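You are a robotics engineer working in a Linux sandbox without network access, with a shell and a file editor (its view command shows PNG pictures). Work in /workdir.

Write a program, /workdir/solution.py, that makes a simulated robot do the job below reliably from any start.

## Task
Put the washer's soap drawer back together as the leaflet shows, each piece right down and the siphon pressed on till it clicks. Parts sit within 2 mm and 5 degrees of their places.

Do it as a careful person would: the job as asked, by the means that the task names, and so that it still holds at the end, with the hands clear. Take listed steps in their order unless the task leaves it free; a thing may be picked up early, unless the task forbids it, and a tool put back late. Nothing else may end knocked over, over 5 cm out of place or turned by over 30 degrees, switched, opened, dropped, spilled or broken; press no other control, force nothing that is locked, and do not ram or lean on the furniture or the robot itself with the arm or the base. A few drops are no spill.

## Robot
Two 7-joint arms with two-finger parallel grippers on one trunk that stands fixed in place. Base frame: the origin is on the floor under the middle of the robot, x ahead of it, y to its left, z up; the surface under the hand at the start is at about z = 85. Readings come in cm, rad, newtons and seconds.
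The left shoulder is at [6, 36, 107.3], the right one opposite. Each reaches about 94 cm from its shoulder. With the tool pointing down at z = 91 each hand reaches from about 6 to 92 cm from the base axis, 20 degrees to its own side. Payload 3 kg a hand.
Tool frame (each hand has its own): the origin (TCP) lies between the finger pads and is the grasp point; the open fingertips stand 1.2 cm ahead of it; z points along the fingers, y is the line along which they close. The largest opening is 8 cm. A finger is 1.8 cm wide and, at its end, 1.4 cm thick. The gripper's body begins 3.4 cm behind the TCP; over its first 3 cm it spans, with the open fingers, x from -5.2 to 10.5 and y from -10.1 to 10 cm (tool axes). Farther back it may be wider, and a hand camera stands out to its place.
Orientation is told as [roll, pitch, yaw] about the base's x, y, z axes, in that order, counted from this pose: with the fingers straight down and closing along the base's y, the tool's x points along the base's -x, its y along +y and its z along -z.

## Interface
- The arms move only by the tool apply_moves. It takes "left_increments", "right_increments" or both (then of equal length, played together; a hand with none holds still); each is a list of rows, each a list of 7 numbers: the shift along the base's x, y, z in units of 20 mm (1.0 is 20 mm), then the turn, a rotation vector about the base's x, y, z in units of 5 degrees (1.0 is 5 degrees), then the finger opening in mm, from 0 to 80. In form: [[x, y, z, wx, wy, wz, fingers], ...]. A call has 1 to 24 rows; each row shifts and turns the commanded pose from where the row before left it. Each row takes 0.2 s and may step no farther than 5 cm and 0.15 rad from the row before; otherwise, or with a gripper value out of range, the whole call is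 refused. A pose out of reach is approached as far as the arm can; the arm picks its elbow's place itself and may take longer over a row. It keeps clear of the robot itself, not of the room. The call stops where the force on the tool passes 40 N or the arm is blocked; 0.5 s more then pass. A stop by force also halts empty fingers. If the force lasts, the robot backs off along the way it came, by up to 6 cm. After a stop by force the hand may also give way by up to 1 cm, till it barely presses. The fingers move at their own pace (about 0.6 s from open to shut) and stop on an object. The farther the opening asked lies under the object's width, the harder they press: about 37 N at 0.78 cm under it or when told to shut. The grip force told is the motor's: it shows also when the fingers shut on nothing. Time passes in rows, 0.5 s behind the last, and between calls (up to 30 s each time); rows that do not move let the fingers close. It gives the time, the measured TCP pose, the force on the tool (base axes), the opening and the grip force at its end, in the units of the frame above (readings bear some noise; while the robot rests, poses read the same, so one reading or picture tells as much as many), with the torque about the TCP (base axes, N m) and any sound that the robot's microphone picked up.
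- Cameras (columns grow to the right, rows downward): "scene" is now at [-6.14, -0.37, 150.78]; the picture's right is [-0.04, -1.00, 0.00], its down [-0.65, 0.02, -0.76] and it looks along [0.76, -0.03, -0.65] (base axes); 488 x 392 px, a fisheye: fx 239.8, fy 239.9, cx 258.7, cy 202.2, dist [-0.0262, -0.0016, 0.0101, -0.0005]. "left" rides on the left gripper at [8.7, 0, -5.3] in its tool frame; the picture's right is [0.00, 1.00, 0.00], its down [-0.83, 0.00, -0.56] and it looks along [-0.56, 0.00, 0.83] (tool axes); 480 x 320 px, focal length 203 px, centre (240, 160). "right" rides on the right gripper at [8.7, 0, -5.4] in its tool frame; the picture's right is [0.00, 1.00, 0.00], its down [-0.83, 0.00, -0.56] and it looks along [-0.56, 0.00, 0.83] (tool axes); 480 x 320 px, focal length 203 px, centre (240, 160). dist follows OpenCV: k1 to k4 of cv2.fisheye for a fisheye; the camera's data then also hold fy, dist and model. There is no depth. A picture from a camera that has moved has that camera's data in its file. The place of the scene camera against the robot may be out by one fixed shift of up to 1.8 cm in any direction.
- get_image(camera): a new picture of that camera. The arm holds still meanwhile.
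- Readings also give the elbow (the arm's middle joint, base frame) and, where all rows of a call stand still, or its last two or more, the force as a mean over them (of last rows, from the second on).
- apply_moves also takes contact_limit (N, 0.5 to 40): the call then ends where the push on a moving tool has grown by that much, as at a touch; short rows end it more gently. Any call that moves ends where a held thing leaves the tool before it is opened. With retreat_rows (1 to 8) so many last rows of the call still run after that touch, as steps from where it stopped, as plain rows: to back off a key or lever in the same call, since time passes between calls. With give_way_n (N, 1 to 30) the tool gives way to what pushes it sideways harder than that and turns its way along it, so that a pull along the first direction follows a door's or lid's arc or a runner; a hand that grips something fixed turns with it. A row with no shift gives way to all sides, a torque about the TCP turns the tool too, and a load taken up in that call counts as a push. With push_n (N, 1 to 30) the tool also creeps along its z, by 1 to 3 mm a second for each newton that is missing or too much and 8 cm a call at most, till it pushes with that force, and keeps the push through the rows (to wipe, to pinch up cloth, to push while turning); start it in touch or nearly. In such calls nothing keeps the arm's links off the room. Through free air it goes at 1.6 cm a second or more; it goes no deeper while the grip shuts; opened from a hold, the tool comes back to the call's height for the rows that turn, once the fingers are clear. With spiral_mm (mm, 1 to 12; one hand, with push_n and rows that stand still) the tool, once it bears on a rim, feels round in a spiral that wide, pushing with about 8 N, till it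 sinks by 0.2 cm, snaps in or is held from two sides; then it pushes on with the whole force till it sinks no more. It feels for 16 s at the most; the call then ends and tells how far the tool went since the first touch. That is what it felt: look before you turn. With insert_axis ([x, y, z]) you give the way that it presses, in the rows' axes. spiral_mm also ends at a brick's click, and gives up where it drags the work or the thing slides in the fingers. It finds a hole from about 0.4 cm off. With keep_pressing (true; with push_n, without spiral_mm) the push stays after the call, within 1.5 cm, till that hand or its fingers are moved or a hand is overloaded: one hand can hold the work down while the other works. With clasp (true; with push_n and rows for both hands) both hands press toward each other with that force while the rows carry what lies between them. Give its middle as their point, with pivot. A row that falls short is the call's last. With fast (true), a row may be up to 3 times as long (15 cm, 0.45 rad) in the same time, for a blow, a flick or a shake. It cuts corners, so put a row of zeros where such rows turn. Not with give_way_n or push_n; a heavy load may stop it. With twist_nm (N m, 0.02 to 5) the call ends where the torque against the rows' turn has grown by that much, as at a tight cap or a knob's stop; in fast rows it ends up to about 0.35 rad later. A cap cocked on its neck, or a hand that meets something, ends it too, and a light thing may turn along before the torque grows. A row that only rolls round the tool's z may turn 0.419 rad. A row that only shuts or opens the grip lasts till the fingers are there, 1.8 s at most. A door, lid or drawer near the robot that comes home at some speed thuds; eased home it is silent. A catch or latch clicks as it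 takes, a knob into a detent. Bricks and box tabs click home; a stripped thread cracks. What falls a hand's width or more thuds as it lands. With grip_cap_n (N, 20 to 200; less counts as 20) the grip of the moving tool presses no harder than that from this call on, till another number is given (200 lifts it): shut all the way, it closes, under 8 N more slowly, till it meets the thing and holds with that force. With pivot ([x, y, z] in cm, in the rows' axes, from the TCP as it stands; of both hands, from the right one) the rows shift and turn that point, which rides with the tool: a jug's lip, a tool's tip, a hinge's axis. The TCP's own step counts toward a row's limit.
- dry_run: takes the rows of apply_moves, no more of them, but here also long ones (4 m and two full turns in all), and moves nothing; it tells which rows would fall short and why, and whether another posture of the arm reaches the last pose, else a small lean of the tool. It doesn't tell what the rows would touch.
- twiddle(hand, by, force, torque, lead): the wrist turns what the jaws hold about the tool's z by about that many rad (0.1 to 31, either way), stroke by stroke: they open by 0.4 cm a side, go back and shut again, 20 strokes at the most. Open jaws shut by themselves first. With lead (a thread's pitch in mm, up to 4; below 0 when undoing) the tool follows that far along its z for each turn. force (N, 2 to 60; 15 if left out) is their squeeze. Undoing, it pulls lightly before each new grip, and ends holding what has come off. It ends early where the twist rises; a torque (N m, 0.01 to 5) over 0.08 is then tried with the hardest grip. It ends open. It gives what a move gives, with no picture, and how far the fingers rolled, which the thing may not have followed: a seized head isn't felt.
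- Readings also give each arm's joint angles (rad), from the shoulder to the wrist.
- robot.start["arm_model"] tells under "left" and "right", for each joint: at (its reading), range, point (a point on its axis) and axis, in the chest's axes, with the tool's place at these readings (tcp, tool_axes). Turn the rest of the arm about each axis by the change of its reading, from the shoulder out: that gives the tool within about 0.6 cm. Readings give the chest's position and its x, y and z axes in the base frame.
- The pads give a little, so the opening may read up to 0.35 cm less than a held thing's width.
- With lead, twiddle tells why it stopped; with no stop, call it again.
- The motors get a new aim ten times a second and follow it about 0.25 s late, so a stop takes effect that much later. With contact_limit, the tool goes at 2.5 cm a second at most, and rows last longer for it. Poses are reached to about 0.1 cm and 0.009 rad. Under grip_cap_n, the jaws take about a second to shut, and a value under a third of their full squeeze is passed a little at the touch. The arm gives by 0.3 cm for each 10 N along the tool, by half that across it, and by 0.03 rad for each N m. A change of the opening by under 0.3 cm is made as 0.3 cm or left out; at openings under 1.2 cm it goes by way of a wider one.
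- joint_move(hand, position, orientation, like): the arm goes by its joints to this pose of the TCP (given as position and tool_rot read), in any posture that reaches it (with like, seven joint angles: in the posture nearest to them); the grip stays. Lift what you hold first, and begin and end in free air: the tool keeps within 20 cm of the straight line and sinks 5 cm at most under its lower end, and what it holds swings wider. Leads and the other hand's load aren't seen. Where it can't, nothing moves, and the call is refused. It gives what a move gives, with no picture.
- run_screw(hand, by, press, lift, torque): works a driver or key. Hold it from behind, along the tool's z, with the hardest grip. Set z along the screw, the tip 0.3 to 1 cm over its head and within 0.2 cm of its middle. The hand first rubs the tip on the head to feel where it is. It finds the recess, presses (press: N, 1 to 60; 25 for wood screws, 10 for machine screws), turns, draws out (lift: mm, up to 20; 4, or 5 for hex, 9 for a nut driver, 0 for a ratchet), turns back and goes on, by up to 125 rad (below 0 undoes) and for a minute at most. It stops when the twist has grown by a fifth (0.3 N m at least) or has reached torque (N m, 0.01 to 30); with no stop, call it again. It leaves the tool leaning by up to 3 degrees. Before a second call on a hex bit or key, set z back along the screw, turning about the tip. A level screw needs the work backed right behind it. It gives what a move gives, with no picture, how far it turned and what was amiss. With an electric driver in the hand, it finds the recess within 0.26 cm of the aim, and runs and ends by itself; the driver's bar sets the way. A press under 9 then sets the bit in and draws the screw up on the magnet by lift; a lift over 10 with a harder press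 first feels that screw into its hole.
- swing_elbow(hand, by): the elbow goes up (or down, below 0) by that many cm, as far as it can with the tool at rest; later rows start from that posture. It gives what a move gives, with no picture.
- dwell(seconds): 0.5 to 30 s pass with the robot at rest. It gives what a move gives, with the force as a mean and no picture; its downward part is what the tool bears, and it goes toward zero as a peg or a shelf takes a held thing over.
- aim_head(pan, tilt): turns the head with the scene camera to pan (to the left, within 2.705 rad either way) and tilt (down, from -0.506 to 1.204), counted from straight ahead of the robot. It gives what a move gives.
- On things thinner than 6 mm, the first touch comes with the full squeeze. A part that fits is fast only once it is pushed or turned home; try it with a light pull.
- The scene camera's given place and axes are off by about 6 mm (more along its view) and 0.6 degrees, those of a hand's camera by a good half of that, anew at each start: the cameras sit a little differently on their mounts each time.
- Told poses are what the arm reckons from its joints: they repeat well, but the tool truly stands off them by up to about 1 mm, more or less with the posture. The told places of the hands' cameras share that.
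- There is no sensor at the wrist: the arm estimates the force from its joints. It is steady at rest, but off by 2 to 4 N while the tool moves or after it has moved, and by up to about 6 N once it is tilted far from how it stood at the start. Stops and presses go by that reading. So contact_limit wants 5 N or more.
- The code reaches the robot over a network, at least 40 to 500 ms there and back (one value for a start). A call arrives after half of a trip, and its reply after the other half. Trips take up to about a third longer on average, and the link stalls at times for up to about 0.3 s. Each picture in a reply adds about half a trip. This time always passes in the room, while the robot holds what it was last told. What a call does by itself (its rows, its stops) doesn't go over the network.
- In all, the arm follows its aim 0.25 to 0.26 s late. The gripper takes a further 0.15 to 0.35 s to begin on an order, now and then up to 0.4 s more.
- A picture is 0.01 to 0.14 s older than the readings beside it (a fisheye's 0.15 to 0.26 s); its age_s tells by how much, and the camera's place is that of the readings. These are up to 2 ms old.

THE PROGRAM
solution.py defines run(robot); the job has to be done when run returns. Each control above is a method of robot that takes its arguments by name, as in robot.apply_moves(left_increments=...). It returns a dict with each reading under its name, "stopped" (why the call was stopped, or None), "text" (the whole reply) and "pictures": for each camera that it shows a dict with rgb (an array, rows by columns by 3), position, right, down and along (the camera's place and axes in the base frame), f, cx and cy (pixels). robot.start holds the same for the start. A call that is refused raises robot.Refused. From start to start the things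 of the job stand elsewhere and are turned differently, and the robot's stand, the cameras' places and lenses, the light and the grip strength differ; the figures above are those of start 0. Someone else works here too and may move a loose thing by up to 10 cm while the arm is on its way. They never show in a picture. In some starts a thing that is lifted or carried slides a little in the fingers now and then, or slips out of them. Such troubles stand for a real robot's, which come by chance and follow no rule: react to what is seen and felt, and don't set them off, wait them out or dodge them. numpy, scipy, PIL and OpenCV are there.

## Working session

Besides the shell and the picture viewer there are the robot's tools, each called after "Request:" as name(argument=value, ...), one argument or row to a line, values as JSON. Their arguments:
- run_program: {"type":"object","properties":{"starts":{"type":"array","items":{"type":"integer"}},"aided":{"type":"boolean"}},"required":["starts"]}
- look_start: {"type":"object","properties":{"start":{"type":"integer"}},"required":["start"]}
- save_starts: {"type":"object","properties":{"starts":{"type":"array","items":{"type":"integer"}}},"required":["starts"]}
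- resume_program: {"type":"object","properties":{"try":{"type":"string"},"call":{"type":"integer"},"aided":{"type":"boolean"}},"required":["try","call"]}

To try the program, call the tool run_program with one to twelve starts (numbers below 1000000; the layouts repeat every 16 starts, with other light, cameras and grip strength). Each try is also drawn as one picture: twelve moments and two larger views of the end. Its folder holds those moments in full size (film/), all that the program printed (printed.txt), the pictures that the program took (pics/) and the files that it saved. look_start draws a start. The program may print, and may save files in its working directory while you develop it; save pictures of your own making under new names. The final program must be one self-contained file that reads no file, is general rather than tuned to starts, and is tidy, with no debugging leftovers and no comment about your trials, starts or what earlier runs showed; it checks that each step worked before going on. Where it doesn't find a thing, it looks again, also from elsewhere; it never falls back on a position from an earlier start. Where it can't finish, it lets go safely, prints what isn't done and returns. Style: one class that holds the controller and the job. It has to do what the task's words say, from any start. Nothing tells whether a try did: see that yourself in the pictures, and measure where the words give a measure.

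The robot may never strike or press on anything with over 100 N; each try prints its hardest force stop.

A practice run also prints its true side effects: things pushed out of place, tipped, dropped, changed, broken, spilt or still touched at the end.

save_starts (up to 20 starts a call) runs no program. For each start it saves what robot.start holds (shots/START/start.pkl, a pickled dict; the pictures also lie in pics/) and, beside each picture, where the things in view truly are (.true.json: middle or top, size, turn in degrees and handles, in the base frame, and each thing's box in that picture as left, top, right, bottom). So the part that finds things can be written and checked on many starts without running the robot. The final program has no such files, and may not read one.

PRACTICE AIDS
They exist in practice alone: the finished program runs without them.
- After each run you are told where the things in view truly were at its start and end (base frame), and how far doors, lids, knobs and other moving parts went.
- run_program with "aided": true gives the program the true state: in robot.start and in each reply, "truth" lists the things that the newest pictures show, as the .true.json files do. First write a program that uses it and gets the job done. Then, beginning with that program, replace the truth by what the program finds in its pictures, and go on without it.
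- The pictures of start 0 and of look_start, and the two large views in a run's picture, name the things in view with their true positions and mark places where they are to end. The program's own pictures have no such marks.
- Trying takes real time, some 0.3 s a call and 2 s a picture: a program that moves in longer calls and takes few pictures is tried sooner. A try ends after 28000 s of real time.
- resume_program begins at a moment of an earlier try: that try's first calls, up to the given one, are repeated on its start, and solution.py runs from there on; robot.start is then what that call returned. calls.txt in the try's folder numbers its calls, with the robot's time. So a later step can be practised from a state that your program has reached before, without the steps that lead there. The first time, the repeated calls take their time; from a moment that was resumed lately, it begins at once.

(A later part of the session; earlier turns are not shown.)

```bash
cd /workdir && cat src/b_see.py src/c_move.py
```

```text
class DrawerJob:
    """Finds the pieces, and fits them in the leaflet's order. A step that goes wrong raises
    RuntimeError, and the piece is then taken up again from wherever it is."""

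    def __init__(self, robot):
        self.robot = robot
        self.state = robot.start
        self.aim = {hand: self.tool(hand) for hand in SIDES}
        self.opening = {hand: WIDE_OPEN for hand in SIDES}
        self.shoulder = {hand: np.add(robot.start["chest position"],
                                      robot.start["arm_model"][hand]["point"][0]) for hand in SIDES}
        self.lens = {hand: inverse(self.tool(hand)) @ self.told_camera(robot.start["pictures"][hand])
                     for hand in SIDES}
        self.mount_error = {hand: np.zeros(6) for hand in SIDES}
        self.gain = {}
        self.places = {}    # the poses of the things that lie about or sit in the drawer
        self.held = None    # the piece in a hand: its name, the hand, the grasp and the mishaps since
        self.last_seen = {}
        self.failed = []    # the grasps that have gone wrong
        self.doubted = []   # the pieces that a picture has missed in passing
        self.reserve = 1.0  # how much of the usual margin the plans keep
        self.clicked = False
        self.done = []

    # ------------------------------------------------------------------------ pictures

    @staticmethod
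    def told_camera(picture):
        left, _, right = np.linalg.svd(np.column_stack([picture[k] for k in ("right", "down", "along")]))
        pose = shift(*picture["position"])
        pose[:3, :3] = left @ right
        return pose

    def take_view(self, camera):
        """A new picture, with all that is needed to project into it."""
        picture = self.robot.get_image(camera=camera)["pictures"][camera]
        hands = [hand_boxes(self.tool(hand), self.gap(hand)) if hand != camera
                 else placed(self.tool(hand), fingers(self.gap(hand))) for hand in SIDES]
        view = Record(camera=camera, picture=picture, told=self.told_camera(picture),
                      error=np.zeros(6), hands=joined(hands))
        self.classify(view)
        return view

    def classify(self, view):
        """Marks how well each pixel matches each colour."""
        view.rgb = view.picture["rgb"].astype(np.float32) * self.gain.get(view.camera, np.float32(1))
        red, green, blue = cv2.split(cv2.GaussianBlur(view.rgb, (0, 0), 0.7) + 3)
        red, blue = red / green, blue / green
        neutral = ramp(blue, 0.8, 0.88) * ramp(blue, 1.26, 1.16)
        pale = neutral * ramp(red, 0.75, 0.81) * ramp(red, 1.2, 1.1)
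        view.match = {"blue": ramp(blue, 1.13, 1.3) * ramp(red / blue, 0.72, 0.6),
                      "green": neutral * ramp(red, 0.85, 0.78) * ramp(red, 0.45, 0.55) * ramp(green, 150, 125),
                      "white": np.maximum(pale * ramp(green, 45, 65), neutral * ramp(green, 140, 170)),
                      "grey": pale * ramp(green, 35, 50) * ramp(green, 175, 145)}

    def balance_colours(self, views):
        """Takes the camera's colour cast and brightness out, going by the mat."""
        spots = carry(self.places["mat"], list(product(np.arange(-8.5, 9), np.arange(-27, 28), [0])))
        samples = []
        for view in views:
            pixels, inside = self.project(view, spots)
            column, row = pixels[inside].round().astype(int).T
            samples.append(view.picture["rgb"][row, column][view.match["green"][row, column] > 0.5])
        samples = np.vstack(samples).astype(float)
        if len(samples) > 50:
            tint = np.median(samples / samples[:, 1:2], axis=0)
            level = np.clip(80 / np.median(samples[:, 1]), 0.75, 1.35)
            self.gain[views[0].camera] = np.float32(level * np.array([0.69, 1, 1]) / tint)
        for view in views:
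            self.classify(view)

    def camera_pose(self, view):
        return view.told @ twist(self.mount_error.get(view.camera, 0) + view.error)

    def project(self, view, points):
        """The pixels of points, and which of them lie in the picture."""
        picture = view.picture
        local = carry(inverse(self.camera_pose(view)), points)
        flat = local[:, :2] / np.maximum(local[:, 2:], 0.1)
        if picture.get("model") == "fisheye":
            angle = np.arctan(np.linalg.norm(flat, axis=1, keepdims=True))
            flat = unit(flat) * angle * np.polyval([*picture["dist"][::-1], 1], angle ** 2)
        pixels = flat * [picture["f"], picture.get("fy", picture["f"])] + [picture["cx"], picture["cy"]] - 0.5
        size = np.array(picture["rgb"].shape[1::-1])
        return pixels, (local[:, 2] > 2) & (pixels > 3).all(1) & (pixels < size - 4).all(1)

    def things(self, without=(), colour=None):
        """The boxes of the things whose places are known, or of those of one colour."""
        return joined(placed(pose, MODELS[name].boxes) for name, pose in self.places.items()
                      if name != "mat" and name not in without and colour in (None, MODELS[name].colour))

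    def hidden(self, view, name, points, behind=None):
        """Which points the view cannot tell about: covered, or with a like colour behind them."""
        eye = self.camera_pose(view)[:3, 3]
        covers, backdrop = [view.hands, self.things([name])], [self.things([name], MODELS[name].colour)]
        if "mat" in self.places:
            covers += [placed(self.places["mat"], boxes) for boxes in (HOLDERS, LEAFLET)]
            if MODELS[name].colour == "white":
                backdrop.append(placed(self.places["mat"], LEAFLET))
        hidden = in_the_way(joined(covers), eye, points)
        return hidden if behind is None else hidden | in_the_way(joined(backdrop), eye, behind, beyond=True)

    def outline(self, view, name, pose):
        """The points of a thing's outline and marks that the view shows, their outward
        directions, and their kinds: 0 for an edge, 1 or -1 for a light or a dark line."""
        thing = MODELS[name]
        eye = carry(inverse(pose), self.camera_pose(view)[:3, 3])
        facing = np.einsum("nkj,nj->nk", thing.normals, thing.points - eye) < 0
        keep = facing[:, 0] != facing[:, 1]
        points = thing.points[keep]
        outward = unit(np.cross(points - eye, thing.along[keep]))
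        outward *= np.sign((outward * thing.normals[keep].sum(1)).sum(1))[:, None]
        keep = thing.inner[keep] | ~pierces(thing.hulls, eye, points + 0.12 * outward)
        points, outward, kinds = points[keep], outward[keep], np.zeros(keep.sum())
        if thing.marks:
            spots, along, signs = thing.marks
            keep = ~in_the_way(thing.boxes, eye, spots + 0.1 * Z)
            points, kinds = np.vstack([points, spots[keep]]), np.r_[kinds, signs[keep]]
            outward = np.vstack([outward, unit(np.cross(spots - eye, along))[keep]])
        points, outward = carry(pose, points), outward @ pose[:3, :3].T
        keep = self.project(view, points)[1]
        points, outward, kinds = points[keep], outward[keep], kinds[keep]
        outside = points + 0.15 * outward
        hidden = self.hidden(view, name, np.vstack([outside, points - 0.2 * outward]),
                             np.vstack([outside, outside])).reshape(2, -1).any(0)
        return points[~hidden], outward[~hidden], kinds[~hidden]

    def trace(self, view, name, pose, reach):
        """Looks for the real edge within reach pixels across each point of the outline."""
        points, outward, kinds = self.outline(view, name, pose)
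        if not len(points):
            return None
        pixels = self.project(view, points)[0]
        eye = self.camera_pose(view)[:3, 3]
        along = unit(self.project(view, points + 0.02 * unit(np.cross(points - eye, outward)))[0] - pixels)
        across = along[:, ::-1] * [1, -1]
        across *= np.sign(((self.project(view, points + 0.02 * outward)[0] - pixels) * across).sum(1))[:, None]
        steps = np.arange(-reach - 3, reach + 3.1, 0.5)
        grid = pixels[:, None] + steps[:, None] * across[:, None]

        def sample(image):
            return sum(cv2.remap(image, (grid + k * along[:, None]).astype(np.float32), None,
                                 cv2.INTER_LINEAR, borderMode=cv2.BORDER_REPLICATE) for k in (-1, 0, 1)) / 3

        colours, match = sample(view.rgb), sample(view.match[MODELS[name].colour])
        slope = 2 * gaussian_filter1d(colours, 1.2, axis=1, order=1)
        ridge = -4 * kinds[:, None] * gaussian_filter1d(colours.mean(2), 2.0, axis=1, order=2)
        edge = (kinds == 0)[:, None]
        if MODELS[name].colour == "blue":
            step = slope @ [0.6, 0.4, -1.0]
        else:
            step = np.linalg.norm(slope, axis=2) / np.sqrt(3)
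        strength = np.where(edge, step, 2 * ridge)
        inside, outside = np.roll(match, 3, axis=1), np.roll(match, -4, axis=1)
        likely = np.where(edge, (0.05 + inside) * (1.25 - outside), 1.0)
        peak = (strength >= np.roll(strength, 1, axis=1)) & (strength > np.roll(strength, -1, axis=1))
        worth = np.where(peak & (abs(steps) <= reach) & (strength > 2.5),
                         np.sqrt(abs(strength)) * likely * np.exp(-0.5 * (steps / reach) ** 2), 0)
        rows, best = np.arange(len(points)), np.clip(worth.argmax(1), 1, len(steps) - 2)
        before, at, after = (strength[rows, best + k] for k in (-1, 0, 1))
        offset = steps[best] + 0.25 * (before - after) / np.minimum(before - 2 * at + after, -1e-6)
        found = worth[rows, best] > 0.3
        return Record(points=carry(inverse(pose), points[found]), across=across[found], edge=edge[found, 0],
                      pixels=(pixels + offset[:, None] * across)[found], offset=offset[found],
                      likely=np.minimum(likely[rows, best][found], 1), expected=len(points))

    def agreement(self, name, pose, views):
        """The share of a thing's outline that the views bear out."""
        traces = [trace for trace in (self.trace(view, name, pose, 3) for view in views) if trace]
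        hits = sum((np.exp(-0.5 * (trace.offset / 0.8) ** 2) * ramp(trace.likely, 0.05, 0.4)).sum()
                   for trace in traces)
        return hits / (sum(trace.expected for trace in traces) + 5)

    @staticmethod
    def guess(name, pose, spreads, frame=None):
        """A pose to be refined, and how far it may be off along and about the frame's axes."""
        if frame is None:
            frame = shift(*carry(pose, MODELS[name].middle))
        return Record(name=name, pose=pose, frame=frame, spreads=np.array(spreads, float))

    def refine(self, guesses, views, reaches=(8, 5, 3, 2), view_play=0.0, calibrate=False):
        """Fits things to the edges in the views, by robust least squares, and returns their poses.

        view_play: how far each view after the first may be out. calibrate: fit the mounts, too."""
        count, cameras = len(guesses), sorted({view.camera for view in views})
        spreads = [guess.spreads for guess in guesses]
        spreads += [np.repeat([1, 0.015], 3) * max(view_play * (k > 0 or calibrate), 1e-4)
                    for k in range(len(views))]
        spreads += [np.repeat([0.3, 0.006], 3) * (1 if calibrate else 1e-4) for _ in cameras]
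        blocks = len(spreads)
        spreads = np.r_[np.concatenate(spreads), np.full(count * len(views), 0.3)]
        values = np.zeros(len(spreads))
        if calibrate:
            values[6 * (count + len(views)):6 * blocks] = np.concatenate([self.mount_error[c] for c in cameras])

        def apply():
            sixes = values[:6 * blocks].reshape(-1, 6)
            for view, error in zip(views, sixes[count:]):
                view.error = error.copy()
            if calibrate:
                self.mount_error.update(zip(cameras, sixes[count + len(views):].copy()))
            return [guess.frame @ twist(six) @ inverse(guess.frame) @ guess.pose
                    for guess, six in zip(guesses, sixes)]

        poses = apply()
        for reach in reaches:
            traces = {(g, v): self.trace(views[v], guesses[g].name, poses[g], reach)
                      for g, v in product(range(count), range(len(views)))}
            for scale in (reach / 2.5, reach / 4, reach / 5):
                normal, pull = np.diag(spreads ** -2), values / spreads ** 2
                for (g, v), trace in traces.items():
                    if not trace or not len(trace.points):
                        continue
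                    view, swell = views[v], 6 * blocks + g * len(views) + v
                    camera, points = self.camera_pose(view), carry(poses[g], trace.points)
                    miss = ((self.project(view, points)[0] - trace.pixels) * trace.across).sum(1)
                    miss += values[swell] * trace.edge
                    local = carry(inverse(camera), points)
                    slope = np.column_stack([trace.across, -(trace.across * local[:, :2]).sum(1) / local[:, 2]])
                    slope *= view.picture["f"] / local[:, 2:]
                    to_frame = inverse(guesses[g].frame)
                    own = slope @ (to_frame @ camera)[:3, :3].T
                    by_camera = -np.hstack([slope, np.cross(local, slope)])
                    jacobian = np.zeros((len(miss), len(values)))
                    jacobian[:, 6 * g:6 * g + 6] = np.hstack(
                        [own, np.cross(carry(to_frame, points) - values[6 * g:6 * g + 3], own)])
                    for block in (count + v, count + len(views) + cameras.index(view.camera)):
                        jacobian[:, 6 * block:6 * block + 6] = by_camera
                    jacobian[:, swell] = trace.edge
                    weight = (0.3 + 0.7 * trace.likely) / (1 + (miss / scale) ** 2) ** 2 / max(scale, 0.6) ** 2
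                    normal += jacobian.T @ (jacobian * weight[:, None])
                    pull += jacobian.T @ (weight * miss)
                values -= np.linalg.solve(normal, pull)
                poses = apply()
        return poses

    def space(self, name, views, spots):
        """How well each spot has a thing's colour in all views that show it; 0 where none does."""
        filled, seen = np.ones(len(spots)), np.zeros(len(spots), bool)
        for view in views:
            pixels, shown = self.project(view, spots)
            shown[shown] = ~self.hidden(view, name, spots[shown], spots[shown])
            column, row = pixels[shown].round().astype(int).T
            filled[shown] = np.minimum(filled[shown], view.match[MODELS[name].colour][row, column])
            seen |= shown
        return np.float32((filled - 0.4) * seen)

    @staticmethod
    def template(name, pose, height, cell):
        """A filter that answers to a thing's cross section with free space round it."""
        thing = MODELS[name]
        size = int(np.linalg.norm(carry(pose, thing.corners)[:, :2], axis=1).max() / cell) + 5
        inner = np.zeros((2 * size + 1,) * 2, np.uint8)
        for frame, half in zip(*placed(pose, thing.boxes)):
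            ends = carry(frame, np.array(list(product((-1, 1), repeat=3))) * half)
            if name == "shell" or ends[:, 2].min() - 0.3 < height < ends[:, 2].max() + 0.3:
                cv2.fillConvexPoly(inner, cv2.convexHull(np.int32((ends[:, 1::-1] / cell + size) * 16)), 1, shift=4)
        outer = cv2.dilate(inner, np.ones((7, 7))) - inner
        return np.float32(inner / inner.sum() - outer / outer.sum())

    def candidates(self, name, views, middle, extent, floors, yaws, count):
        """Rough poses of a thing: so many for each way that it can lie on each of the floors."""
        thing, cell, poses = MODELS[name], 0.4, []
        xs, ys = (np.arange(at - far, at + far, cell) for at, far in zip(middle, extent))
        for (rest, height), floor in product(thing.rests, floors):
            lying = shift(*-carry(rest, thing.middle)[:2], -carry(rest, thing.corners)[:, 2].min()) @ rest
            spots = np.stack(np.meshgrid(xs, ys, [floor + height], indexing="ij"), -1).reshape(-1, 3)
            space, found, distinct = self.space(name, views, spots).reshape(len(xs), len(ys)), [], []
            for yaw in yaws:
                score = cv2.filter2D(space, -1, self.template(name, turn(z=yaw) @ lying, height, cell),
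                                     borderType=cv2.BORDER_CONSTANT)
                for _ in range(2):
                    i, j = np.unravel_index(score.argmax(), score.shape)
                    found.append((score[i, j], shift(xs[i], ys[j], floor) @ turn(z=yaw) @ lying))
                    score[max(i - 8, 0):i + 9, max(j - 8, 0):j + 9] = -1
            for score, pose in sorted(found, key=lambda entry: -entry[0]):
                if score > 0.2 and len(distinct) < count and all(
                        min(self.mismatch(name, pose, alike) for alike in (other, half_turned(other, thing.middle))) > 2
                        for other in distinct):
                    distinct.append(pose)
            poses += distinct
        return poses

    @staticmethod
    def mismatch(name, pose, other):
        """How far the corners of a thing lie apart between two poses, at the most."""
        thing = MODELS[name]
        corners = np.outer([0, 6.8], Z) if name == "siphon" else thing.corners
        spins = (0, 180) if name in ("gate", "divider") else (0,)
        return min(np.linalg.norm(carry(pose @ turn(z=spin), corners) - carry(other, corners), axis=1).max()
                   for spin in spins)

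    def best_fit(self, name, poses, views, spreads, frame=None, reaches=(9, 6, 4, 3, 2)):
        """Refines each of the poses; returns the best with its agreement, less for one sunk in the table."""
        best = None, 0.0
        for pose in poses:
            pose, = self.refine([self.guess(name, pose, spreads, frame)], views, reaches)
            agreement = self.agreement(name, pose, views)
            if name in ORDER:
                agreement -= 0.3 * max(-clearance(placed(pose, MODELS[name].boxes), self.ground()) - 0.25, 0)
            best = max(best, (pose, agreement), key=lambda entry: entry[1])
        return best
    # ------------------------------------------------------------------------ arms

    def tool(self, hand):
        pose = shift(*self.state[f"{hand}_position"])
        pose[:3, :3] = Rotation.from_euler("xyz", self.state[f"{hand}_tool_rot"]).as_matrix()
        return pose @ DOWN

    def gap(self, hand):
        return self.state[f"{hand}_finger_gap"]

    def load(self, hand):
        return self.held if self.held and self.held.hand == hand else None

    def easy_yaw(self, hand, pose):
        """The tool's yaw with the wrist's last joint in the middle of its range."""
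        return heading(pose[:3, 3] - self.shoulder[hand]) - 45 * SIDES[hand]

    def posture(self, hand, pose):
        """A tool pose as its position, its lean, and a yaw that does not pass the wrist's stop."""
        axis = np.cross(pose[:3, 2], Z)
        lean = unit(axis) * np.degrees(np.arctan2(np.linalg.norm(axis), -pose[2, 2]))
        yaw, easy = heading(-(turn(*-lean) @ pose)[:3, 0]), self.easy_yaw(hand, pose)
        return np.r_[pose[:3, 3], lean[:2], easy + wrapped(yaw - easy)]

    def wrist(self, hand, pose):
        flange = carry(pose, -20.7 * Z)
        inward = self.shoulder[hand] - flange
        return flange + 8.8 * unit(inward - (inward @ pose[:3, 2]) * pose[:3, 2])

    def strain(self, hand, pose, reserve=1.0):
        """How awkward a pose is for the arm; infinite if it is out of reach. Plans keep a reserve."""
        stretch = np.linalg.norm(self.wrist(hand, pose) - self.shoulder[hand])
        if not 22 + 3 * reserve < stretch < 71.4 - reserve or pose[2, 2] > 0.4 - 0.2 * reserve:
            return np.inf
        wound = abs(self.posture(hand, pose)[5] - self.easy_yaw(hand, pose))
        if wound > 178 - 16 * reserve:
            return np.inf
        return 1.5 * ramp(stretch, 66, 70.5) + 2 * ramp(wound, 90, 165) + 3 * (1 + pose[2, 2])

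    @staticmethod
    def body(pose, gap, load=None):
        """The boxes of a hand and of what it carries."""
        carried = [placed(pose @ inverse(load.grasp.pose), MODELS[load.name].boxes)] if load else []
        return joined([hand_boxes(pose, gap)] + carried)

    def forearm(self, hand, pose):
        wrist = self.wrist(hand, pose)
        back = unit(self.shoulder[hand] + 25 * Z - wrist)
        return axes(unit(np.cross(Z, back)), back, wrist + 13 * back)[None], np.array([[5.5, 5.5, 19]])

    def arm(self, hand, pose):
        """The boxes of a hand as it is now, and of its forearm, at a pose."""
        return joined([self.body(pose, self.gap(hand), self.load(hand)), self.forearm(hand, pose)])

    def ground(self):
        return placed(self.places["mat"], GROUND)

    def obstacles(self, without=()):
        fixed = [placed(self.places["mat"], boxes) for boxes in (LEAFLET, HOLDERS, KEEP_OUT)]
        return joined(fixed + [self.things(without)])

    def all_round(self, hand):
        """All that a moving hand has to keep clear of."""
        load, other = self.load(hand), OTHER[hand]
        return joined([self.obstacles([load.name] if load else []), self.ground(),
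                       self.arm(other, self.tool(other))])

    def lifted(self, pose, gap, load=None):
        """The pose raised, if need be, till hand and load pass over anything on the board."""
        frames, halves = self.body(pose, gap, load)
        lowest = (frames[:, 2, 3] - (abs(frames[:, 2, :3]) * halves).sum(1)).min()
        return shift(z=max(self.places["mat"][2, 3] + PASSING_HEIGHT - lowest, 0)) @ pose

    def between(self, hand, start, end, step, eased=False):
        """Poses that lead from start to end, about step cm or 2 * step degrees apart."""
        start, end = self.posture(hand, start), self.posture(hand, end)
        change = end - start
        length = max(np.linalg.norm(change[:3]), (np.linalg.norm(change[3:5]) + abs(change[5])) / 1.7)
        count = int(length / step) + 1 + eased
        shares = np.arange(1, count + 1) / count
        if eased:
            shares = shares ** 2 * (3 - 2 * shares)
        return [shift(*six[:3]) @ turn(*six[3:5]) @ turn(z=six[5]) @ DOWN
                for six in start + shares[:, None] * change]

    def rows(self, hand, poses):
        steps = zip([self.aim[hand]] + poses, poses)
        return {f"{hand}_increments": [
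            [*((end - start)[:3, 3] / 2).tolist(),
             *(np.degrees(rotation_vector(end @ inverse(start))) / 5).tolist(), 10.0 * self.opening[hand]]
            for start, end in steps]}

    def play(self, hand, poses, **options):
        """Leads a hand through poses, and returns why it stopped early, if it did."""
        for first in range(0, len(poses), 24):
            part = poses[first:first + 24]
            self.state = self.robot.apply_moves(**self.rows(hand, part), **options)
            self.clicked |= "snap" in self.state["text"]
            stopped = self.state["stopped"] or ("out of reach" if "out of reach" in self.state["text"] else None)
            lag = inverse(part[-1]) @ self.tool(hand)
            share = 1.0 if stopped else 0.0 if "contact_limit" in options else 0.2
            self.aim[hand] = part[-1] @ twist(share * np.r_[lag[:3, 3], rotation_vector(lag)])
            self.check_hold()
            if stopped:
                return stopped
        return None

    def check_hold(self):
        """Follows the piece in the hand, and notices when it has gone."""
        if self.held:
            name, hand, grasp = self.held.name, self.held.hand, self.held.grasp
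            self.places[name] = self.tool(hand) @ inverse(grasp.pose)
            if self.gap(hand) < 0.4 * grasp.width or "left the tool" in self.state["text"]:
                self.held = None
                self.lose(name)
                raise RuntimeError(f"the {name} has slipped out of the fingers")

    def lose(self, name):
        self.last_seen[name] = carry(self.places.pop(name), MODELS[name].middle)

    def move(self, hand, goal, step=3.0):
        """A straight move through free air."""
        stopped = self.play(hand, self.between(hand, self.aim[hand], goal, step, eased=True))
        if stopped:
            raise RuntimeError(f"the {hand} hand was stopped: {stopped}")

    def feel(self, hand, goal, step=0.4, limit=8):
        """A slow straight move that ends at a touch; returns whether there was one."""
        return bool(self.play(hand, self.between(hand, self.aim[hand], goal, step), contact_limit=limit))

    def set_fingers(self, hand, opening):
        if opening != self.opening[hand]:
            self.opening[hand] = opening
            self.play(hand, [self.aim[hand]] * 4)

    def in_reach(self, hand, poses):
        poses = poses[::-1][::len(poses) // 24 + 1][::-1]
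        return "fall short" not in self.robot.dry_run(**self.rows(hand, poses))["text"]

    def paths(self, hand, goal):
        """Ways to a goal that are within reach and clear of things, best first: up, over and down."""
        start, gap, load, others = self.aim[hand], self.gap(hand), self.load(hand), self.all_round(hand)
        ends = [(pose[:3, 3], clearance(self.arm(hand, pose), others)) for pose in (start, goal)]
        if ends[1][1] < -0.1:
            return
        first, last = self.lifted(start, gap, load), self.lifted(goal, gap, load)
        narrow = []
        for back, rise in sorted(product((0, 6, 13, 22), (0, 4, 9)), key=sum):
            detour = [shift(-back, 0, rise) @ pose for pose in (first, last) if back or rise]
            corners = [start]
            for corner in [first, *detour, last, goal]:
                if not np.allclose(corner, corners[-1], atol=1e-3):
                    corners.append(corner)
            poses = [pose for leg in zip(corners, corners[1:]) for pose in self.between(hand, *leg, 2.5)]
            if any(self.strain(hand, pose, reserve=0) == np.inf for pose in poses):
                continue
            shortfall = 0.0
            for pose in poses:
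                wanted = min(2.0, *(0.8 * room + 0.15 * np.linalg.norm(pose[:3, 3] - end) for end, room in ends))
                room = clearance(self.arm(hand, pose), others)
                too_narrow = room < min(0.5, ends[0][1] - 0.1, ends[1][1] - 0.1)
                shortfall = np.inf if too_narrow else max(shortfall, wanted - room)
                if too_narrow:
                    break
            if shortfall == 0:
                yield corners[1:], poses
            elif shortfall < np.inf:
                narrow.append((shortfall, corners[1:], poses))
        yield from (entry[1:] for entry in sorted(narrow, key=lambda entry: entry[0]))

    def travel(self, hand, goal):
        """Takes a hand to a pose by a free path; returns whether there was one."""
        for corners, poses in islice(self.paths(hand, goal), 3):
            if not poses or self.in_reach(hand, poses):
                for corner in corners:
                    self.move(hand, corner, 2.2 if self.load(hand) else 3.0)
                return True
        return False

    def go(self, hand, goal):
        if not self.travel(hand, goal):
            raise RuntimeError(f"the {hand} hand has no free way")

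    def park(self, hand):
        """Takes an empty hand out of the way."""
        x, y, z = self.places["mat"][:3, 3]
        goal = shift(min(x - 20, 48), y + 42 * SIDES[hand], z + 20) @ DOWN
        if np.linalg.norm(self.posture(hand, goal) - self.posture(hand, self.aim[hand])) > 4:
            self.go(hand, goal)

    # ------------------------------------------------------------------------ looking

    def look(self, hand, points, distances, merit, room=3.0):
        """Takes a picture of points from the free viewpoint that has the most merit.

        merit: a function of the direction and the distance of a view."""
        target, other, options = np.mean(points, axis=0), OTHER[hand], []
        for yaw, lean, distance in product(range(0, 360, 30), (25, 10, -5, -20, -35), distances):
            upright = turn(z=yaw) @ turn(y=lean) @ DOWN
            camera = upright @ self.lens[hand]
            pose = shift(*target - distance * camera[:3, 2] - camera[:3, 3]) @ upright
            effort = np.linalg.norm(self.posture(hand, pose) - self.posture(hand, self.aim[hand]))
            cost = 0.15 * self.strain(hand, pose) + effort / 1000 - merit(camera[:3, 2], distance)
            if cost < np.inf:
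                options.append((cost, pose))
        others, tried = self.all_round(hand), 0
        screens = joined([hand_boxes(self.tool(other), self.gap(other)), placed(self.places["mat"], LEAFLET)])
        for _, pose in sorted(options, key=lambda option: option[0]):
            eye = (pose @ self.lens[hand])[:3, 3]
            if (self.lifted(pose, self.gap(hand))[2, 3] - pose[2, 3] < 0.01
                    and in_the_way(screens, eye, np.array(points)).mean() < 0.35
                    and clearance(self.arm(hand, pose), others) > room):
                if self.travel(hand, pose):
                    return self.take_view(hand)
                tried += 1
                if tried > 5:
                    break
        raise RuntimeError(f"the {hand} hand has no place to look from")

    def look_round(self, hand, target, count, distances, room=3.0):
        """Pictures of a place from directions that differ as much as they can."""
        views = []

        def merit(direction, distance):
            apart = [np.linalg.norm(direction - view.told[:3, 2]) for view in views]
            return 2 * min(apart + [0.9]) - distance / 30 - 3 * ramp(direction[2], -0.7, -0.2)

        self.park(OTHER[hand])
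        self.set_fingers(hand, WIDE_OPEN)
        for _ in range(count):
            views.append(self.look(hand, [target], distances, merit, room))
        return views
```

```bash
cd /workdir && cat src/d_job.py
```

```text
    # ------------------------------------------------------------------------ finding things

    def middle(self, name):
        return carry(self.places[name], MODELS[name].middle)

    def note(self, name, pose):
        """Keeps a thing's pose. What sits in the drawer goes with it."""
        if name == "shell" and self.done:
            moved = pose @ inverse(self.places[name])
            self.places.update({piece: moved @ self.places[piece] for piece in self.done})
        if name == "siphon" and abs(pose[2, 2]) < 0.9:
            pose = pose @ turn(z=heading(-pose[2, :2]))
        self.places[name] = pose

    def find_board(self):
        """Finds the kit board's mat with the scene camera."""
        for pan, tilt in ((0, 0.72), (0.3, 0.6), (-0.3, 0.6), (0, 0.95)):
            self.state = self.robot.aim_head(pan=pan, tilt=tilt)
            self.state = self.robot.dwell(seconds=0.5)
            views = [self.take_view("scene")]
            rough = self.candidates("mat", views, (65, 0), (42, 60), [TABLE_HEIGHT + BOARD_HEIGHT],
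                                    range(-24, 25, 4), 2)
            pose, agreement = self.best_fit("mat", rough, views, (2, 2, 0.01, 1e-4, 1e-4, 0.1))
            if agreement > GLIMPSED:
                self.places["mat"] = pose
                return
        raise RuntimeError("the kit board is not in sight")

    def find_shell(self, views):
        mat = self.places["mat"]
        yaws = heading(mat[:3, 0]) + np.arange(-40, 41, 5)
        rough = self.candidates("shell", views, mat[:2, 3], (24, 30), [mat[2, 3]], yaws, 3)
        pose, agreement = self.best_fit("shell", rough, views, (1.5, 1.5, 0.5, 0.003, 0.003, 0.1))
        if agreement < 0.15:
            raise RuntimeError("the drawer's shell is not in sight")
        self.note("shell", pose)

    def spot(self, name, views, middle, extent, floors, likely=()):
        """Seeks a piece in the views round a point, and in likely poses; returns whether it was found."""
        rough = self.candidates(name, views, middle[:2], extent, self.places["mat"][2, 3] + np.array(floors),
                                range(0, 360, 15), 2)
        rough += [half_turned(pose, MODELS[name].middle) for pose in rough]
        pose, agreement = self.best_fit(name, [*likely, *rough], views, (0.7, 0.7, 0.4, 0.1, 0.1, 0.15))
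        if agreement > FOUND:
            self.note(name, pose)
        return agreement > FOUND

    def survey(self, distances):
        """Finds all things, and learns how the cameras sit on the hands."""
        if not self.places:
            for hand, side in SIDES.items():
                x, y, z = self.aim[hand][:3, 3]
                self.move(hand, shift(min(x, 44), y, z) @ DOWN)
                self.move(hand, shift(40, 38 * side, max(z, 110)) @ DOWN)
            self.find_board()
        views = []
        for hand, side in SIDES.items():
            seen = self.look_round(hand, carry(self.places["mat"], (-1, 13 * side, 2)), 3, distances + 6, room=4.5)
            seen += self.look_round(hand, carry(self.places["mat"], (0, 0, 3)), 3, distances, room=4.5)
            self.balance_colours(seen)
            views += seen
        self.places["mat"], = self.refine([self.guess("mat", self.places["mat"], (3, 3, 1, 0.001, 0.001, 0.05))],
                                          views, (24, 16, 10, 6))
        self.find_shell(views)
        self.calibrate(views)
        for name in ("gate", "divider"):
            pose, agreement = self.best_fit(name, [self.places["mat"] @ MODELS[name].holder], views,
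                                            (0.3, 0.1, 0.05, 0.02, 0.005, 0.02), reaches=(4, 3, 2))
            if agreement > GLIMPSED:
                self.note(name, pose)
        for name in ("front", "cover", "siphon"):
            self.spot(name, views, self.places["mat"][:3, 3], (26, 44), (0, -BOARD_HEIGHT))
        self.calibrate(views)

    def calibrate(self, views):
        """Fits all things and the cameras' mounts together."""
        guesses = [self.guess(name, levelled(pose, pose[2, 3]), (0.5, 0.5, 0.5, 0.001, 0.001, 0.03))
                   if name in ("mat", "shell") else self.guess(name, pose, (0.3, 0.3, 0.2, 0.05, 0.05, 0.05))
                   for name, pose in self.places.items()]
        for guess, pose in zip(guesses, self.refine(guesses, views, (7, 5, 3, 2), view_play=0.05, calibrate=True)):
            self.note(guess.name, pose)

    def search(self, name):
        """Looks for a piece where it was last, and then all over the workplace."""
        mat, thing = self.places["mat"], MODELS[name]
        areas = [carry(mat, (x, y, 1)) for x, y in ((0, -22), (0, 22), (0, 0), (-20, -15), (-20, 15), (-5, -40))]
        if name in self.last_seen:
            last = np.r_[self.last_seen[name][:2], mat[2, 3] + 1]
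            areas = [last] + sorted(areas, key=lambda area: np.linalg.norm(area - last))
        likely = [self.seat(name)] + ([mat @ thing.holder] if hasattr(thing, "holder") else [])
        for distances, area in product(((26, 32), (19, 23)), areas):
            views = self.look_round("left" if area[1] > mat[1, 3] else "right", area, 4, distances)
            if self.spot(name, views, area, (20, 20), (0, -BOARD_HEIGHT, SHELL_HEIGHT), likely):
                return
        raise LookupError(f"the {name} is not to be found")

    def missed(self, name, views):
        """Whether the views should show a thing well, and do not."""
        pose = self.places[name]
        return (sum(len(self.outline(view, name, pose)[0]) for view in views) > 25
                and self.best_fit(name, [pose], views, (0.15, 0.15, 0.1, 0.01, 0.01, 0.02))[1] < GLIMPSED)

    # ------------------------------------------------------------------------ planning

    def seat(self, name):
        return self.places["shell"] @ MODELS[name].seat

    def stance(self, hand, name, pose, grasp, obstacles, plays=(0.8, 0.45)):
        """What it costs to have the hand on a piece that rests at pose, and the opening to use.

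        plays: the room to leave between each finger and the piece, in the order of choice."""
        best, tool = (np.inf, None), pose @ grasp.pose
        reserve = 0.3 * self.reserve if self.load(hand) else self.reserve
        if tool[2, 2] > -0.6 or self.strain(hand, tool, reserve) == np.inf:
            return best
        hover = backed_off(tool, HOVER)
        above = [hover, self.lifted(hover, grasp.width), self.lifted(tool, grasp.width, Record(name=name, grasp=grasp))]
        strain = max(self.strain(hand, other, reserve) for other in [tool] + above)
        if strain == np.inf:
            return best
        strain += 2 * ramp(SIDES[hand] * (self.places["mat"] - tool)[1, 3], 5, 25)
        overhead = joined([hand_boxes(other, max(grasp.width + 1.6, LOOKING_GAP)) for other in above]
                          + [self.forearm(hand, other) for other in (tool, above[-1])])
        room_overhead = clearance(overhead, obstacles) - 0.6
        for price, play in enumerate(plays):
            opening = float(np.clip(grasp.width + 2 * play, 1.3, WIDE_OPEN))
            if clearance(hand_boxes(tool, opening), self.ground()) > (-0.3 if grasp.on_ground else 0.02):
                hands = joined(hand_boxes(backed_off(tool, back), opening) for back in (0, 1.5, 3.5))
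                room = min(clearance(hands, obstacles), room_overhead)
                if room > 0.15 * reserve:
                    best = min(best, (strain + price + 2 * ramp(room, 1.0, 0.1), opening))
            if best[0] < strain + 1:
                break
        return best

    def seating(self, hand, name, grasp):
        """The cheapest way to bring a piece home with this grasp: the cost, the arrival and the opening."""
        best = np.inf, None, None
        if grasp.final:
            obstacles, seat = self.obstacles([name]), self.seat(name)
            for arrival in sorted(MODELS[name].arrivals, key=lambda a: self.strain(hand, seat @ a @ grasp.pose))[:6]:
                cost, opening = self.stance(hand, name, seat @ arrival, grasp, obstacles, plays=(0.6, 0.25))
                cost += 250 * (1 - arrival[2, 2])
                if cost < best[0]:
                    best = cost, arrival, opening
        return best

    def meeting(self, name, grasps):
        """Where the hands best hold a piece together with these grasps: the cost and its pose."""
        left, right = grasps["left"].pose, grasps["right"].pose
        across = left[:3, 2] - right[:3, 2]
        if np.linalg.norm(across) < 0.5 or clearance(*(hand_boxes(grasp.pose, min(grasp.width + 1.8, WIDE_OPEN))
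                                                       for grasp in grasps.values())) < 0.4:
            return np.inf, None
        down = left[:3, 2] + right[:3, 2]
        down = unit(down) if np.linalg.norm(down) > 0.1 else left[:3, 0]
        own = axes(-unit(across), unit(np.cross(across, np.cross(-down, across))), (left + right)[:3, 3] / 2)
        x, y, z = self.places["mat"][:3, 3]
        best, others = (np.inf, None), joined([self.obstacles([name]), self.ground()])
        for rise, yaw, roll in product((12, 17), (0, -25, 25), (0, -40, 40, -90, 90, 180)):
            pose = shift(x - 20, np.clip(0, y - 10, y + 10), z + rise) @ turn(z=yaw) @ turn(y=roll) @ inverse(own)
            cost = abs(yaw) / 50 + (rise - 12) / 5 + sum(self.strain(hand, pose @ grasps[hand].pose) for hand in SIDES)
            if cost < best[0] and all(clearance(hand_boxes(pose @ grasp.pose, WIDE_OPEN), others) > 2
                                      for grasp in grasps.values()):
                best = cost, pose
        return best

    def endings(self, name):
        """For each hand, the grasps that bring a piece home, each with its cost, cheapest first."""
        endings = {hand: [(grasp.cost + self.seating(hand, name, grasp)[0], grasp) for grasp in MODELS[name].grasps]
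                   for hand in SIDES}
        return {hand: sorted((entry for entry in entries if entry[0] < np.inf), key=lambda entry: entry[0])
                for hand, entries in endings.items()}

    def handing(self, hand, name, grasp, endings):
        """The cheapest way home by way of the other hand: the cost, its grasp and where they meet."""
        best = np.inf, None, None
        for ending, second in endings[OTHER[hand]]:
            ending += HANDOVER_COST + FAILURE_COST * self.failed.count((OTHER[hand], id(second)))
            if ending < best[0]:
                cost, pose = self.meeting(name, {hand: grasp, OTHER[hand]: second})
                if ending + cost < best[0]:
                    best = ending + cost, second, pose
        return best

    def takings(self, name, pose, without=()):
        """The ways to take a piece up from a pose, cheapest first."""
        obstacles, ways = self.obstacles([name, *without]), []
        for hand, grasp in product(SIDES, MODELS[name].grasps):
            cost, opening = self.stance(hand, name, pose, grasp, obstacles)
            if cost < np.inf:
                cost += grasp.cost + FAILURE_COST * self.failed.count((hand, id(grasp)))
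                ways.append(Record(cost=cost, name=name, hand=hand, grasp=grasp, opening=opening))
        return sorted(ways, key=lambda way: way.cost)

    def route(self, name, pose, endings, without=()):
        """The way to take a piece up from which it is best brought home, or None."""
        best = np.inf, None
        for way in self.takings(name, pose, without):
            if way.cost < best[0]:
                hold = way.grasp.becomes or way.grasp
                onward = min([cost - hold.cost for cost, grasp in endings[way.hand] if grasp is hold], default=np.inf)
                if min(onward, best[0] - way.cost) > HANDOVER_COST + 2:
                    onward = min(onward, self.handing(way.hand, name, hold, endings)[0])
                if way.cost + onward < best[0]:
                    best = way.cost + onward, way
        return best[1]

    def resting_places(self, hand, name, grasp):
        """Where the held piece can be laid on the free table, each with the opening to let it go."""
        thing, mat, pose = MODELS[name], self.places["mat"], self.places[name]
        rest = max((rest for rest, _ in thing.rests), key=lambda rest: rest[2, :3] @ pose[2, :3])
        settled = twist([0, 0, 0, *Rotation.align_vectors([Z], [pose[:3, :3] @ rest[2, :3]])[0].as_rotvec()]) @ pose
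        obstacles, places = self.obstacles([name]), []
        for lying, y, yaw in product((settled, pose), (22, 8, -8), sorted(range(-180, 180, 30), key=abs)):
            foot = [*carry(lying, thing.middle)[:2], carry(lying, thing.corners)[:, 2].min()]
            place = mat @ shift(-20, y * SIDES[hand], -BOARD_HEIGHT) @ turn(z=yaw) @ shift(*np.negative(foot)) @ lying
            if clearance(placed(place, thing.boxes), obstacles) > 4 and (lying is settled or not places):
                cost, opening = self.stance(hand, name, shift(z=0.3) @ place, grasp, obstacles)
                if cost < np.inf:
                    places.append((place, opening))
        return places

    # ------------------------------------------------------------------------ handling

    def shut_on(self, hand, name, grasp):
        """Shuts the fingers; returns the hold if their gap shows that they have the piece as intended.

        The jaws centre the piece, but leave it as it lay between them."""
        off = inverse(self.places[name] @ grasp.pose) @ self.tool(hand)
        grasp = grasp.becomes or grasp
        made = grasp.pose @ twist((off[0, 3], 0, off[2, 3], 0, rotation_vector(off)[1], 0))
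        self.set_fingers(hand, 0.0)
        self.play(hand, [self.aim[hand]] * 2)
        if not -min(0.45, 0.6 * grasp.width) < self.gap(hand) - grasp.width < 0.3:
            return None
        return Record(name=name, hand=hand, grasp=Record(**{**vars(grasp), "pose": made}), mishaps=0)

    def check_scene(self, name, view):
        """Finds a piece exactly, from over it, and makes sure that nothing near it has been moved."""
        pose, agreement = self.best_fit(name, [self.places[name]], [view], (0.2, 0.2, 0.04, 0.01, 0.01, 0.03),
                                        reaches=(6, 4, 3, 2))
        moved = [other for other in ORDER if other not in (name, *self.done) and self.doubted.count(other) < 2
                 and np.linalg.norm(self.middle(other) - self.middle(name)) < 22 and self.missed(other, [view])]
        self.doubted += moved
        if agreement < FOUND:
            moved.append(name)
        for piece in moved:
            self.lose(piece)
        if moved:
            raise RuntimeError(f"not where it was: {', '.join(moved)}")
        self.places[name] = pose

    def pick(self, way):
        name, hand, grasp = way.name, way.hand, way.grasp
        self.failed.append((hand, id(grasp)))
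        self.park(OTHER[hand])
        self.set_fingers(hand, max(way.opening, LOOKING_GAP))
        self.go(hand, backed_off(self.places[name] @ grasp.pose, HOVER))
        self.check_scene(name, self.take_view(hand))
        goal = self.places[name] @ grasp.pose
        self.set_fingers(hand, way.opening)
        self.move(hand, backed_off(goal, HOVER - 1))
        if not self.feel(hand, backed_off(goal, 1.5), step=0.5):
            self.feel(hand, backed_off(goal, -0.3 * grasp.on_ground), step=0.3)
        if np.linalg.norm((self.tool(hand) - goal)[:3, 3]) < 0.5:
            self.held = self.shut_on(hand, name, grasp)
        if not self.held:
            self.set_fingers(hand, way.opening)
            self.move(hand, backed_off(self.aim[hand], HOVER))
            self.lose(name)
            raise RuntimeError(f"the fingers missed the {name}")
        self.failed.pop()
        self.move(hand, self.lifted(self.aim[hand], self.gap(hand), self.held), step=1.5)

    def let_go(self, opening):
        """Opens the fingers round the piece and draws the hand off upward."""
        hand, self.held = self.held.hand, None
        self.set_fingers(hand, opening)
        self.move(hand, backed_off(self.aim[hand], 3.5), step=1.0)

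    def lay_aside(self, endings=None):
        """Lays the held piece on the table; given its endings, so that it can be taken home from there."""
        name, hand, grasp = self.held.name, self.held.hand, self.held.grasp
        self.park(OTHER[hand])
        places = self.resting_places(hand, name, grasp)
        for place, opening in chain((entry for entry in places if endings and self.route(name, entry[0], endings)),
                                    places):
            if self.travel(hand, shift(z=2.0) @ place @ grasp.pose):
                self.feel(hand, shift(z=-1.0) @ place @ grasp.pose, step=0.25, limit=6)
                self.let_go(opening)
                self.lose(name)
                return
        raise RuntimeError(f"there is no place to lay the {name} down")

    def measure_hold(self, views, with_shell):
        """Finds how the piece sits between the fingers, and where the shell is, in the same views."""
        name, grasp, tool = self.held.name, self.held.grasp, self.tool(self.held.hand)
        wobble = 0.008 if grasp.width < 2 else 0.04
        loose = (0.5, 0.08, 0.5, wobble, 0.12, wobble)
        pose, agreement = self.best_fit(name, [tool @ inverse(grasp.pose)], views, loose, tool)
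        if agreement < SURE:
            slid = [tool @ shift(x, 0, z) @ turn(y=lean) @ inverse(grasp.pose)
                    for x, z, lean in product((-0.6, 0.6), (0, 0.9), (-30, -12, 0, 12, 30))]
            pose, agreement = self.best_fit(name, [tool @ inverse(grasp.pose)] + slid, views, loose, tool)
        if agreement < FOUND:
            raise RuntimeError(f"the {name} is not to be made out between the fingers")
        self.places[name] = pose
        if with_shell:
            flat = levelled(self.places["shell"], self.places["mat"][2, 3])
            guesses = [self.guess(name, pose, loose, tool),
                       self.guess("shell", flat, (0.3, 0.3, 0.07, 0.002, 0.002, 0.03))]
            pose, shell = self.refine(guesses, views, (7, 4, 3, 2), view_play=0.08)
            if self.agreement("shell", shell, views) < FOUND:
                self.find_shell(self.look_round(OTHER[self.held.hand], self.middle("shell"), 4, (28, 34)))
                raise RuntimeError("the drawer's shell was not where it had been")
            self.note("shell", shell)
        self.places[name] = pose
        grasp.pose = inverse(pose) @ tool

    def watch(self, name, hand):
        """A picture of a piece at this hand, taken by the other hand from the side."""
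        closing = self.tool(hand)[:3, 1]
        points = carry(self.places[name], MODELS[name].points[::5])
        self.set_fingers(OTHER[hand], WIDE_OPEN)
        return self.look(OTHER[hand], points, (19, 23, 28, 34),
                         lambda direction, distance: 20 * (0.4 + abs(direction @ closing)) / distance, room=2.5)

    def hand_over(self, second, meeting):
        name, giver = self.held.name, self.held.hand
        taker = OTHER[giver]
        opening = min(second.width + 1.8, WIDE_OPEN)
        self.failed.append((taker, id(second)))
        self.park(taker)
        self.go(giver, meeting @ self.held.grasp.pose)
        self.set_fingers(taker, max(opening, LOOKING_GAP))
        self.go(taker, self.places[name] @ second.pose @ shift(z=-HOVER))
        self.measure_hold([self.take_view(taker), self.take_view(giver)], with_shell=False)
        goal = self.places[name] @ second.pose
        if clearance(hand_boxes(goal, opening), hand_boxes(self.tool(giver), self.gap(giver))) < 0.2:
            self.failed.pop()
            raise RuntimeError(f"the {name} has slid, and the hands would meet")
        self.set_fingers(taker, opening)
        self.move(taker, goal @ shift(z=1 - HOVER))
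        taken = None if self.feel(taker, goal, step=0.5) else self.shut_on(taker, name, second)
        leaver, width = (giver, self.held.grasp.width) if taken else (taker, second.width)
        self.held = taken or self.held
        self.set_fingers(leaver, min(width + 1.6, WIDE_OPEN))
        self.move(leaver, self.aim[leaver] @ shift(z=-HOVER), step=1.5)
        if not taken:
            raise RuntimeError(f"the {taker} hand missed the {name}")
        self.failed.pop()
        self.park(giver)

    def press(self, hand):
        """Presses the held piece down, a little harder each time, till it clicks or bears the full push."""
        for _ in range(9):
            self.feel(hand, shift(z=-0.2) @ self.aim[hand], step=0.1, limit=15)
            if self.clicked or self.state[f"{hand}_force"][2] > FULL_PUSH:
                self.clicked = True
                return

    def insert(self, arrival, opening):
        """Lines the held piece up over its seat by both cameras, and lowers it till it is home."""
        name, hand, thing = self.held.name, self.held.hand, MODELS[self.held.name]
        nudge = NUDGES[self.held.mishaps]

        def over_seat(height):
            return self.seat(name) @ shift(*nudge, height) @ arrival @ self.held.grasp.pose

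        def is_down():
            return abs((self.tool(hand) - over_seat(0))[2, 3]) < 0.45

        self.park(OTHER[hand])
        self.go(hand, over_seat(thing.entry + 2.0))
        for look in range(4):
            side = self.take_view(OTHER[hand]) if look else self.watch(name, hand)
            self.measure_hold([self.take_view(hand), side], with_shell=True)
            change = inverse(self.tool(hand)) @ over_seat(thing.entry + (0.8 if look else 2.0))
            self.move(hand, over_seat(thing.entry + 0.8), step=1.0)
            if np.linalg.norm(change[:3, 3]) < 0.3 and np.linalg.norm(rotation_vector(change)) < 0.04:
                break
        self.clicked = False
        if not self.feel(hand, over_seat(0.6), step=0.3):
            self.feel(hand, over_seat(-0.6), step=0.15, limit=10)
        if name == "siphon" and is_down():
            self.press(hand)
        if not (self.clicked if name == "siphon" else is_down()):
            self.move(hand, over_seat(thing.entry + 2.0), step=1.0)
            raise RuntimeError(f"the {name} has not gone home")
        self.let_go(opening)
        pose, agreement = self.best_fit(name, [self.seat(name)], [self.take_view(camera) for camera in SIDES],
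                                        (0.1, 0.1, 0.3, 0.02, 0.02, 0.02), reaches=(6, 4, 3, 2))
        if agreement < GLIMPSED:
            self.lose(name)
            raise RuntimeError(f"the {name} is not to be seen in its place")
        self.places[name] = pose

    # ------------------------------------------------------------------------ the job

    def is_home(self, name):
        return self.mismatch(name, self.places[name], self.seat(name)) < 0.6 and (name != "siphon" or self.clicked)

    def carry_on(self, name):
        """Does the next step with the piece in the hand."""
        hand, grasp = self.held.hand, self.held.grasp
        if self.held.name != name or self.held.mishaps >= len(NUDGES):
            return self.lay_aside()
        cost, arrival, opening = self.seating(hand, name, grasp)
        if cost < np.inf:
            return self.insert(arrival, opening)
        endings = self.endings(name)
        cost, second, meeting = self.handing(hand, name, grasp, endings)
        return self.hand_over(second, meeting) if cost < np.inf else self.lay_aside(endings)

    def advance(self, name):
        """Does the next step on a piece's way home."""
        if self.held:
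            return self.carry_on(name)
        for piece in ORDER:
            if piece not in self.places:
                return self.search(piece)
        if self.is_home(name):
            return self.done.append(name)
        endings = self.endings(name)
        way = self.route(name, self.places[name], endings)
        if not way:
            blocking = [piece for piece in ORDER if piece not in (name, *self.done)
                        and self.route(name, self.places[name], endings, without=[piece])]
            ways = [way for piece in blocking + [name] for way in self.takings(piece, self.places[piece])]
            if not ways:
                self.reserve /= 3
                self.lose(name)
                raise (RuntimeError if self.reserve > 0.1 else LookupError)(f"there is no way to take the {name}")
            way = ways[0]
        return self.pick(way)

    def attempt(self, step, *arguments):
        """Does a step; returns whether it went well, and tells the trouble if not."""
        try:
            step(*arguments)
            return True
        except (RuntimeError, self.robot.Refused) as trouble:
            print(f"Setback: {trouble}.")
            if self.held:
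                self.held.mishaps += 1
            return False

    def fit(self, name):
        self.reserve = 1.0
        for _ in range(STEPS_PER_PIECE):
            if name in self.done:
                return
            self.attempt(self.advance, name)
        raise LookupError(f"no way was found to fit the {name}")

    def inspect(self):
        """Looks the drawer over. A piece that is not in its place counts as not done."""
        views = self.look_round("left", self.middle("shell"), 2, (24, 28))
        flat = levelled(self.places["shell"], self.places["mat"][2, 3])
        self.note("shell", self.refine([self.guess("shell", flat, (0.3, 0.3, 0.07, 0.002, 0.002, 0.03))], views)[0])
        for name in [name for name in ORDER if self.missed(name, views)]:
            self.done.remove(name)
            self.lose(name)

    def set_down(self):
        """Lowers the held piece till something bears it, and lets go."""
        hand = self.held.hand
        self.feel(hand, shift(z=TABLE_HEIGHT - self.aim[hand][2, 3]) @ self.aim[hand], limit=6)
        self.let_go(min(self.held.grasp.width + 1.2, WIDE_OPEN))

    def run(self):
        try:
            if not any(self.attempt(self.survey, np.array([23, 28]) + farther) for farther in (0, 4, -3)):
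                raise LookupError("the drawer is not to be found")
            for name in ORDER:
                self.fit(name)
            self.attempt(self.inspect)
            for name in ORDER:
                self.fit(name)
        except LookupError as trouble:
            print(f"Giving up: {trouble}.")
        for release in (self.lay_aside, self.set_down):
            if self.held:
                self.attempt(release)
        for hand in SIDES if self.places else ():
            self.attempt(self.park, hand)
        missing = [name for name in ORDER if name not in self.done]
        print(f"Not done: {', '.join(missing)}." if missing else "The drawer is back together.")


def run(robot):
    DrawerJob(robot).run()
```

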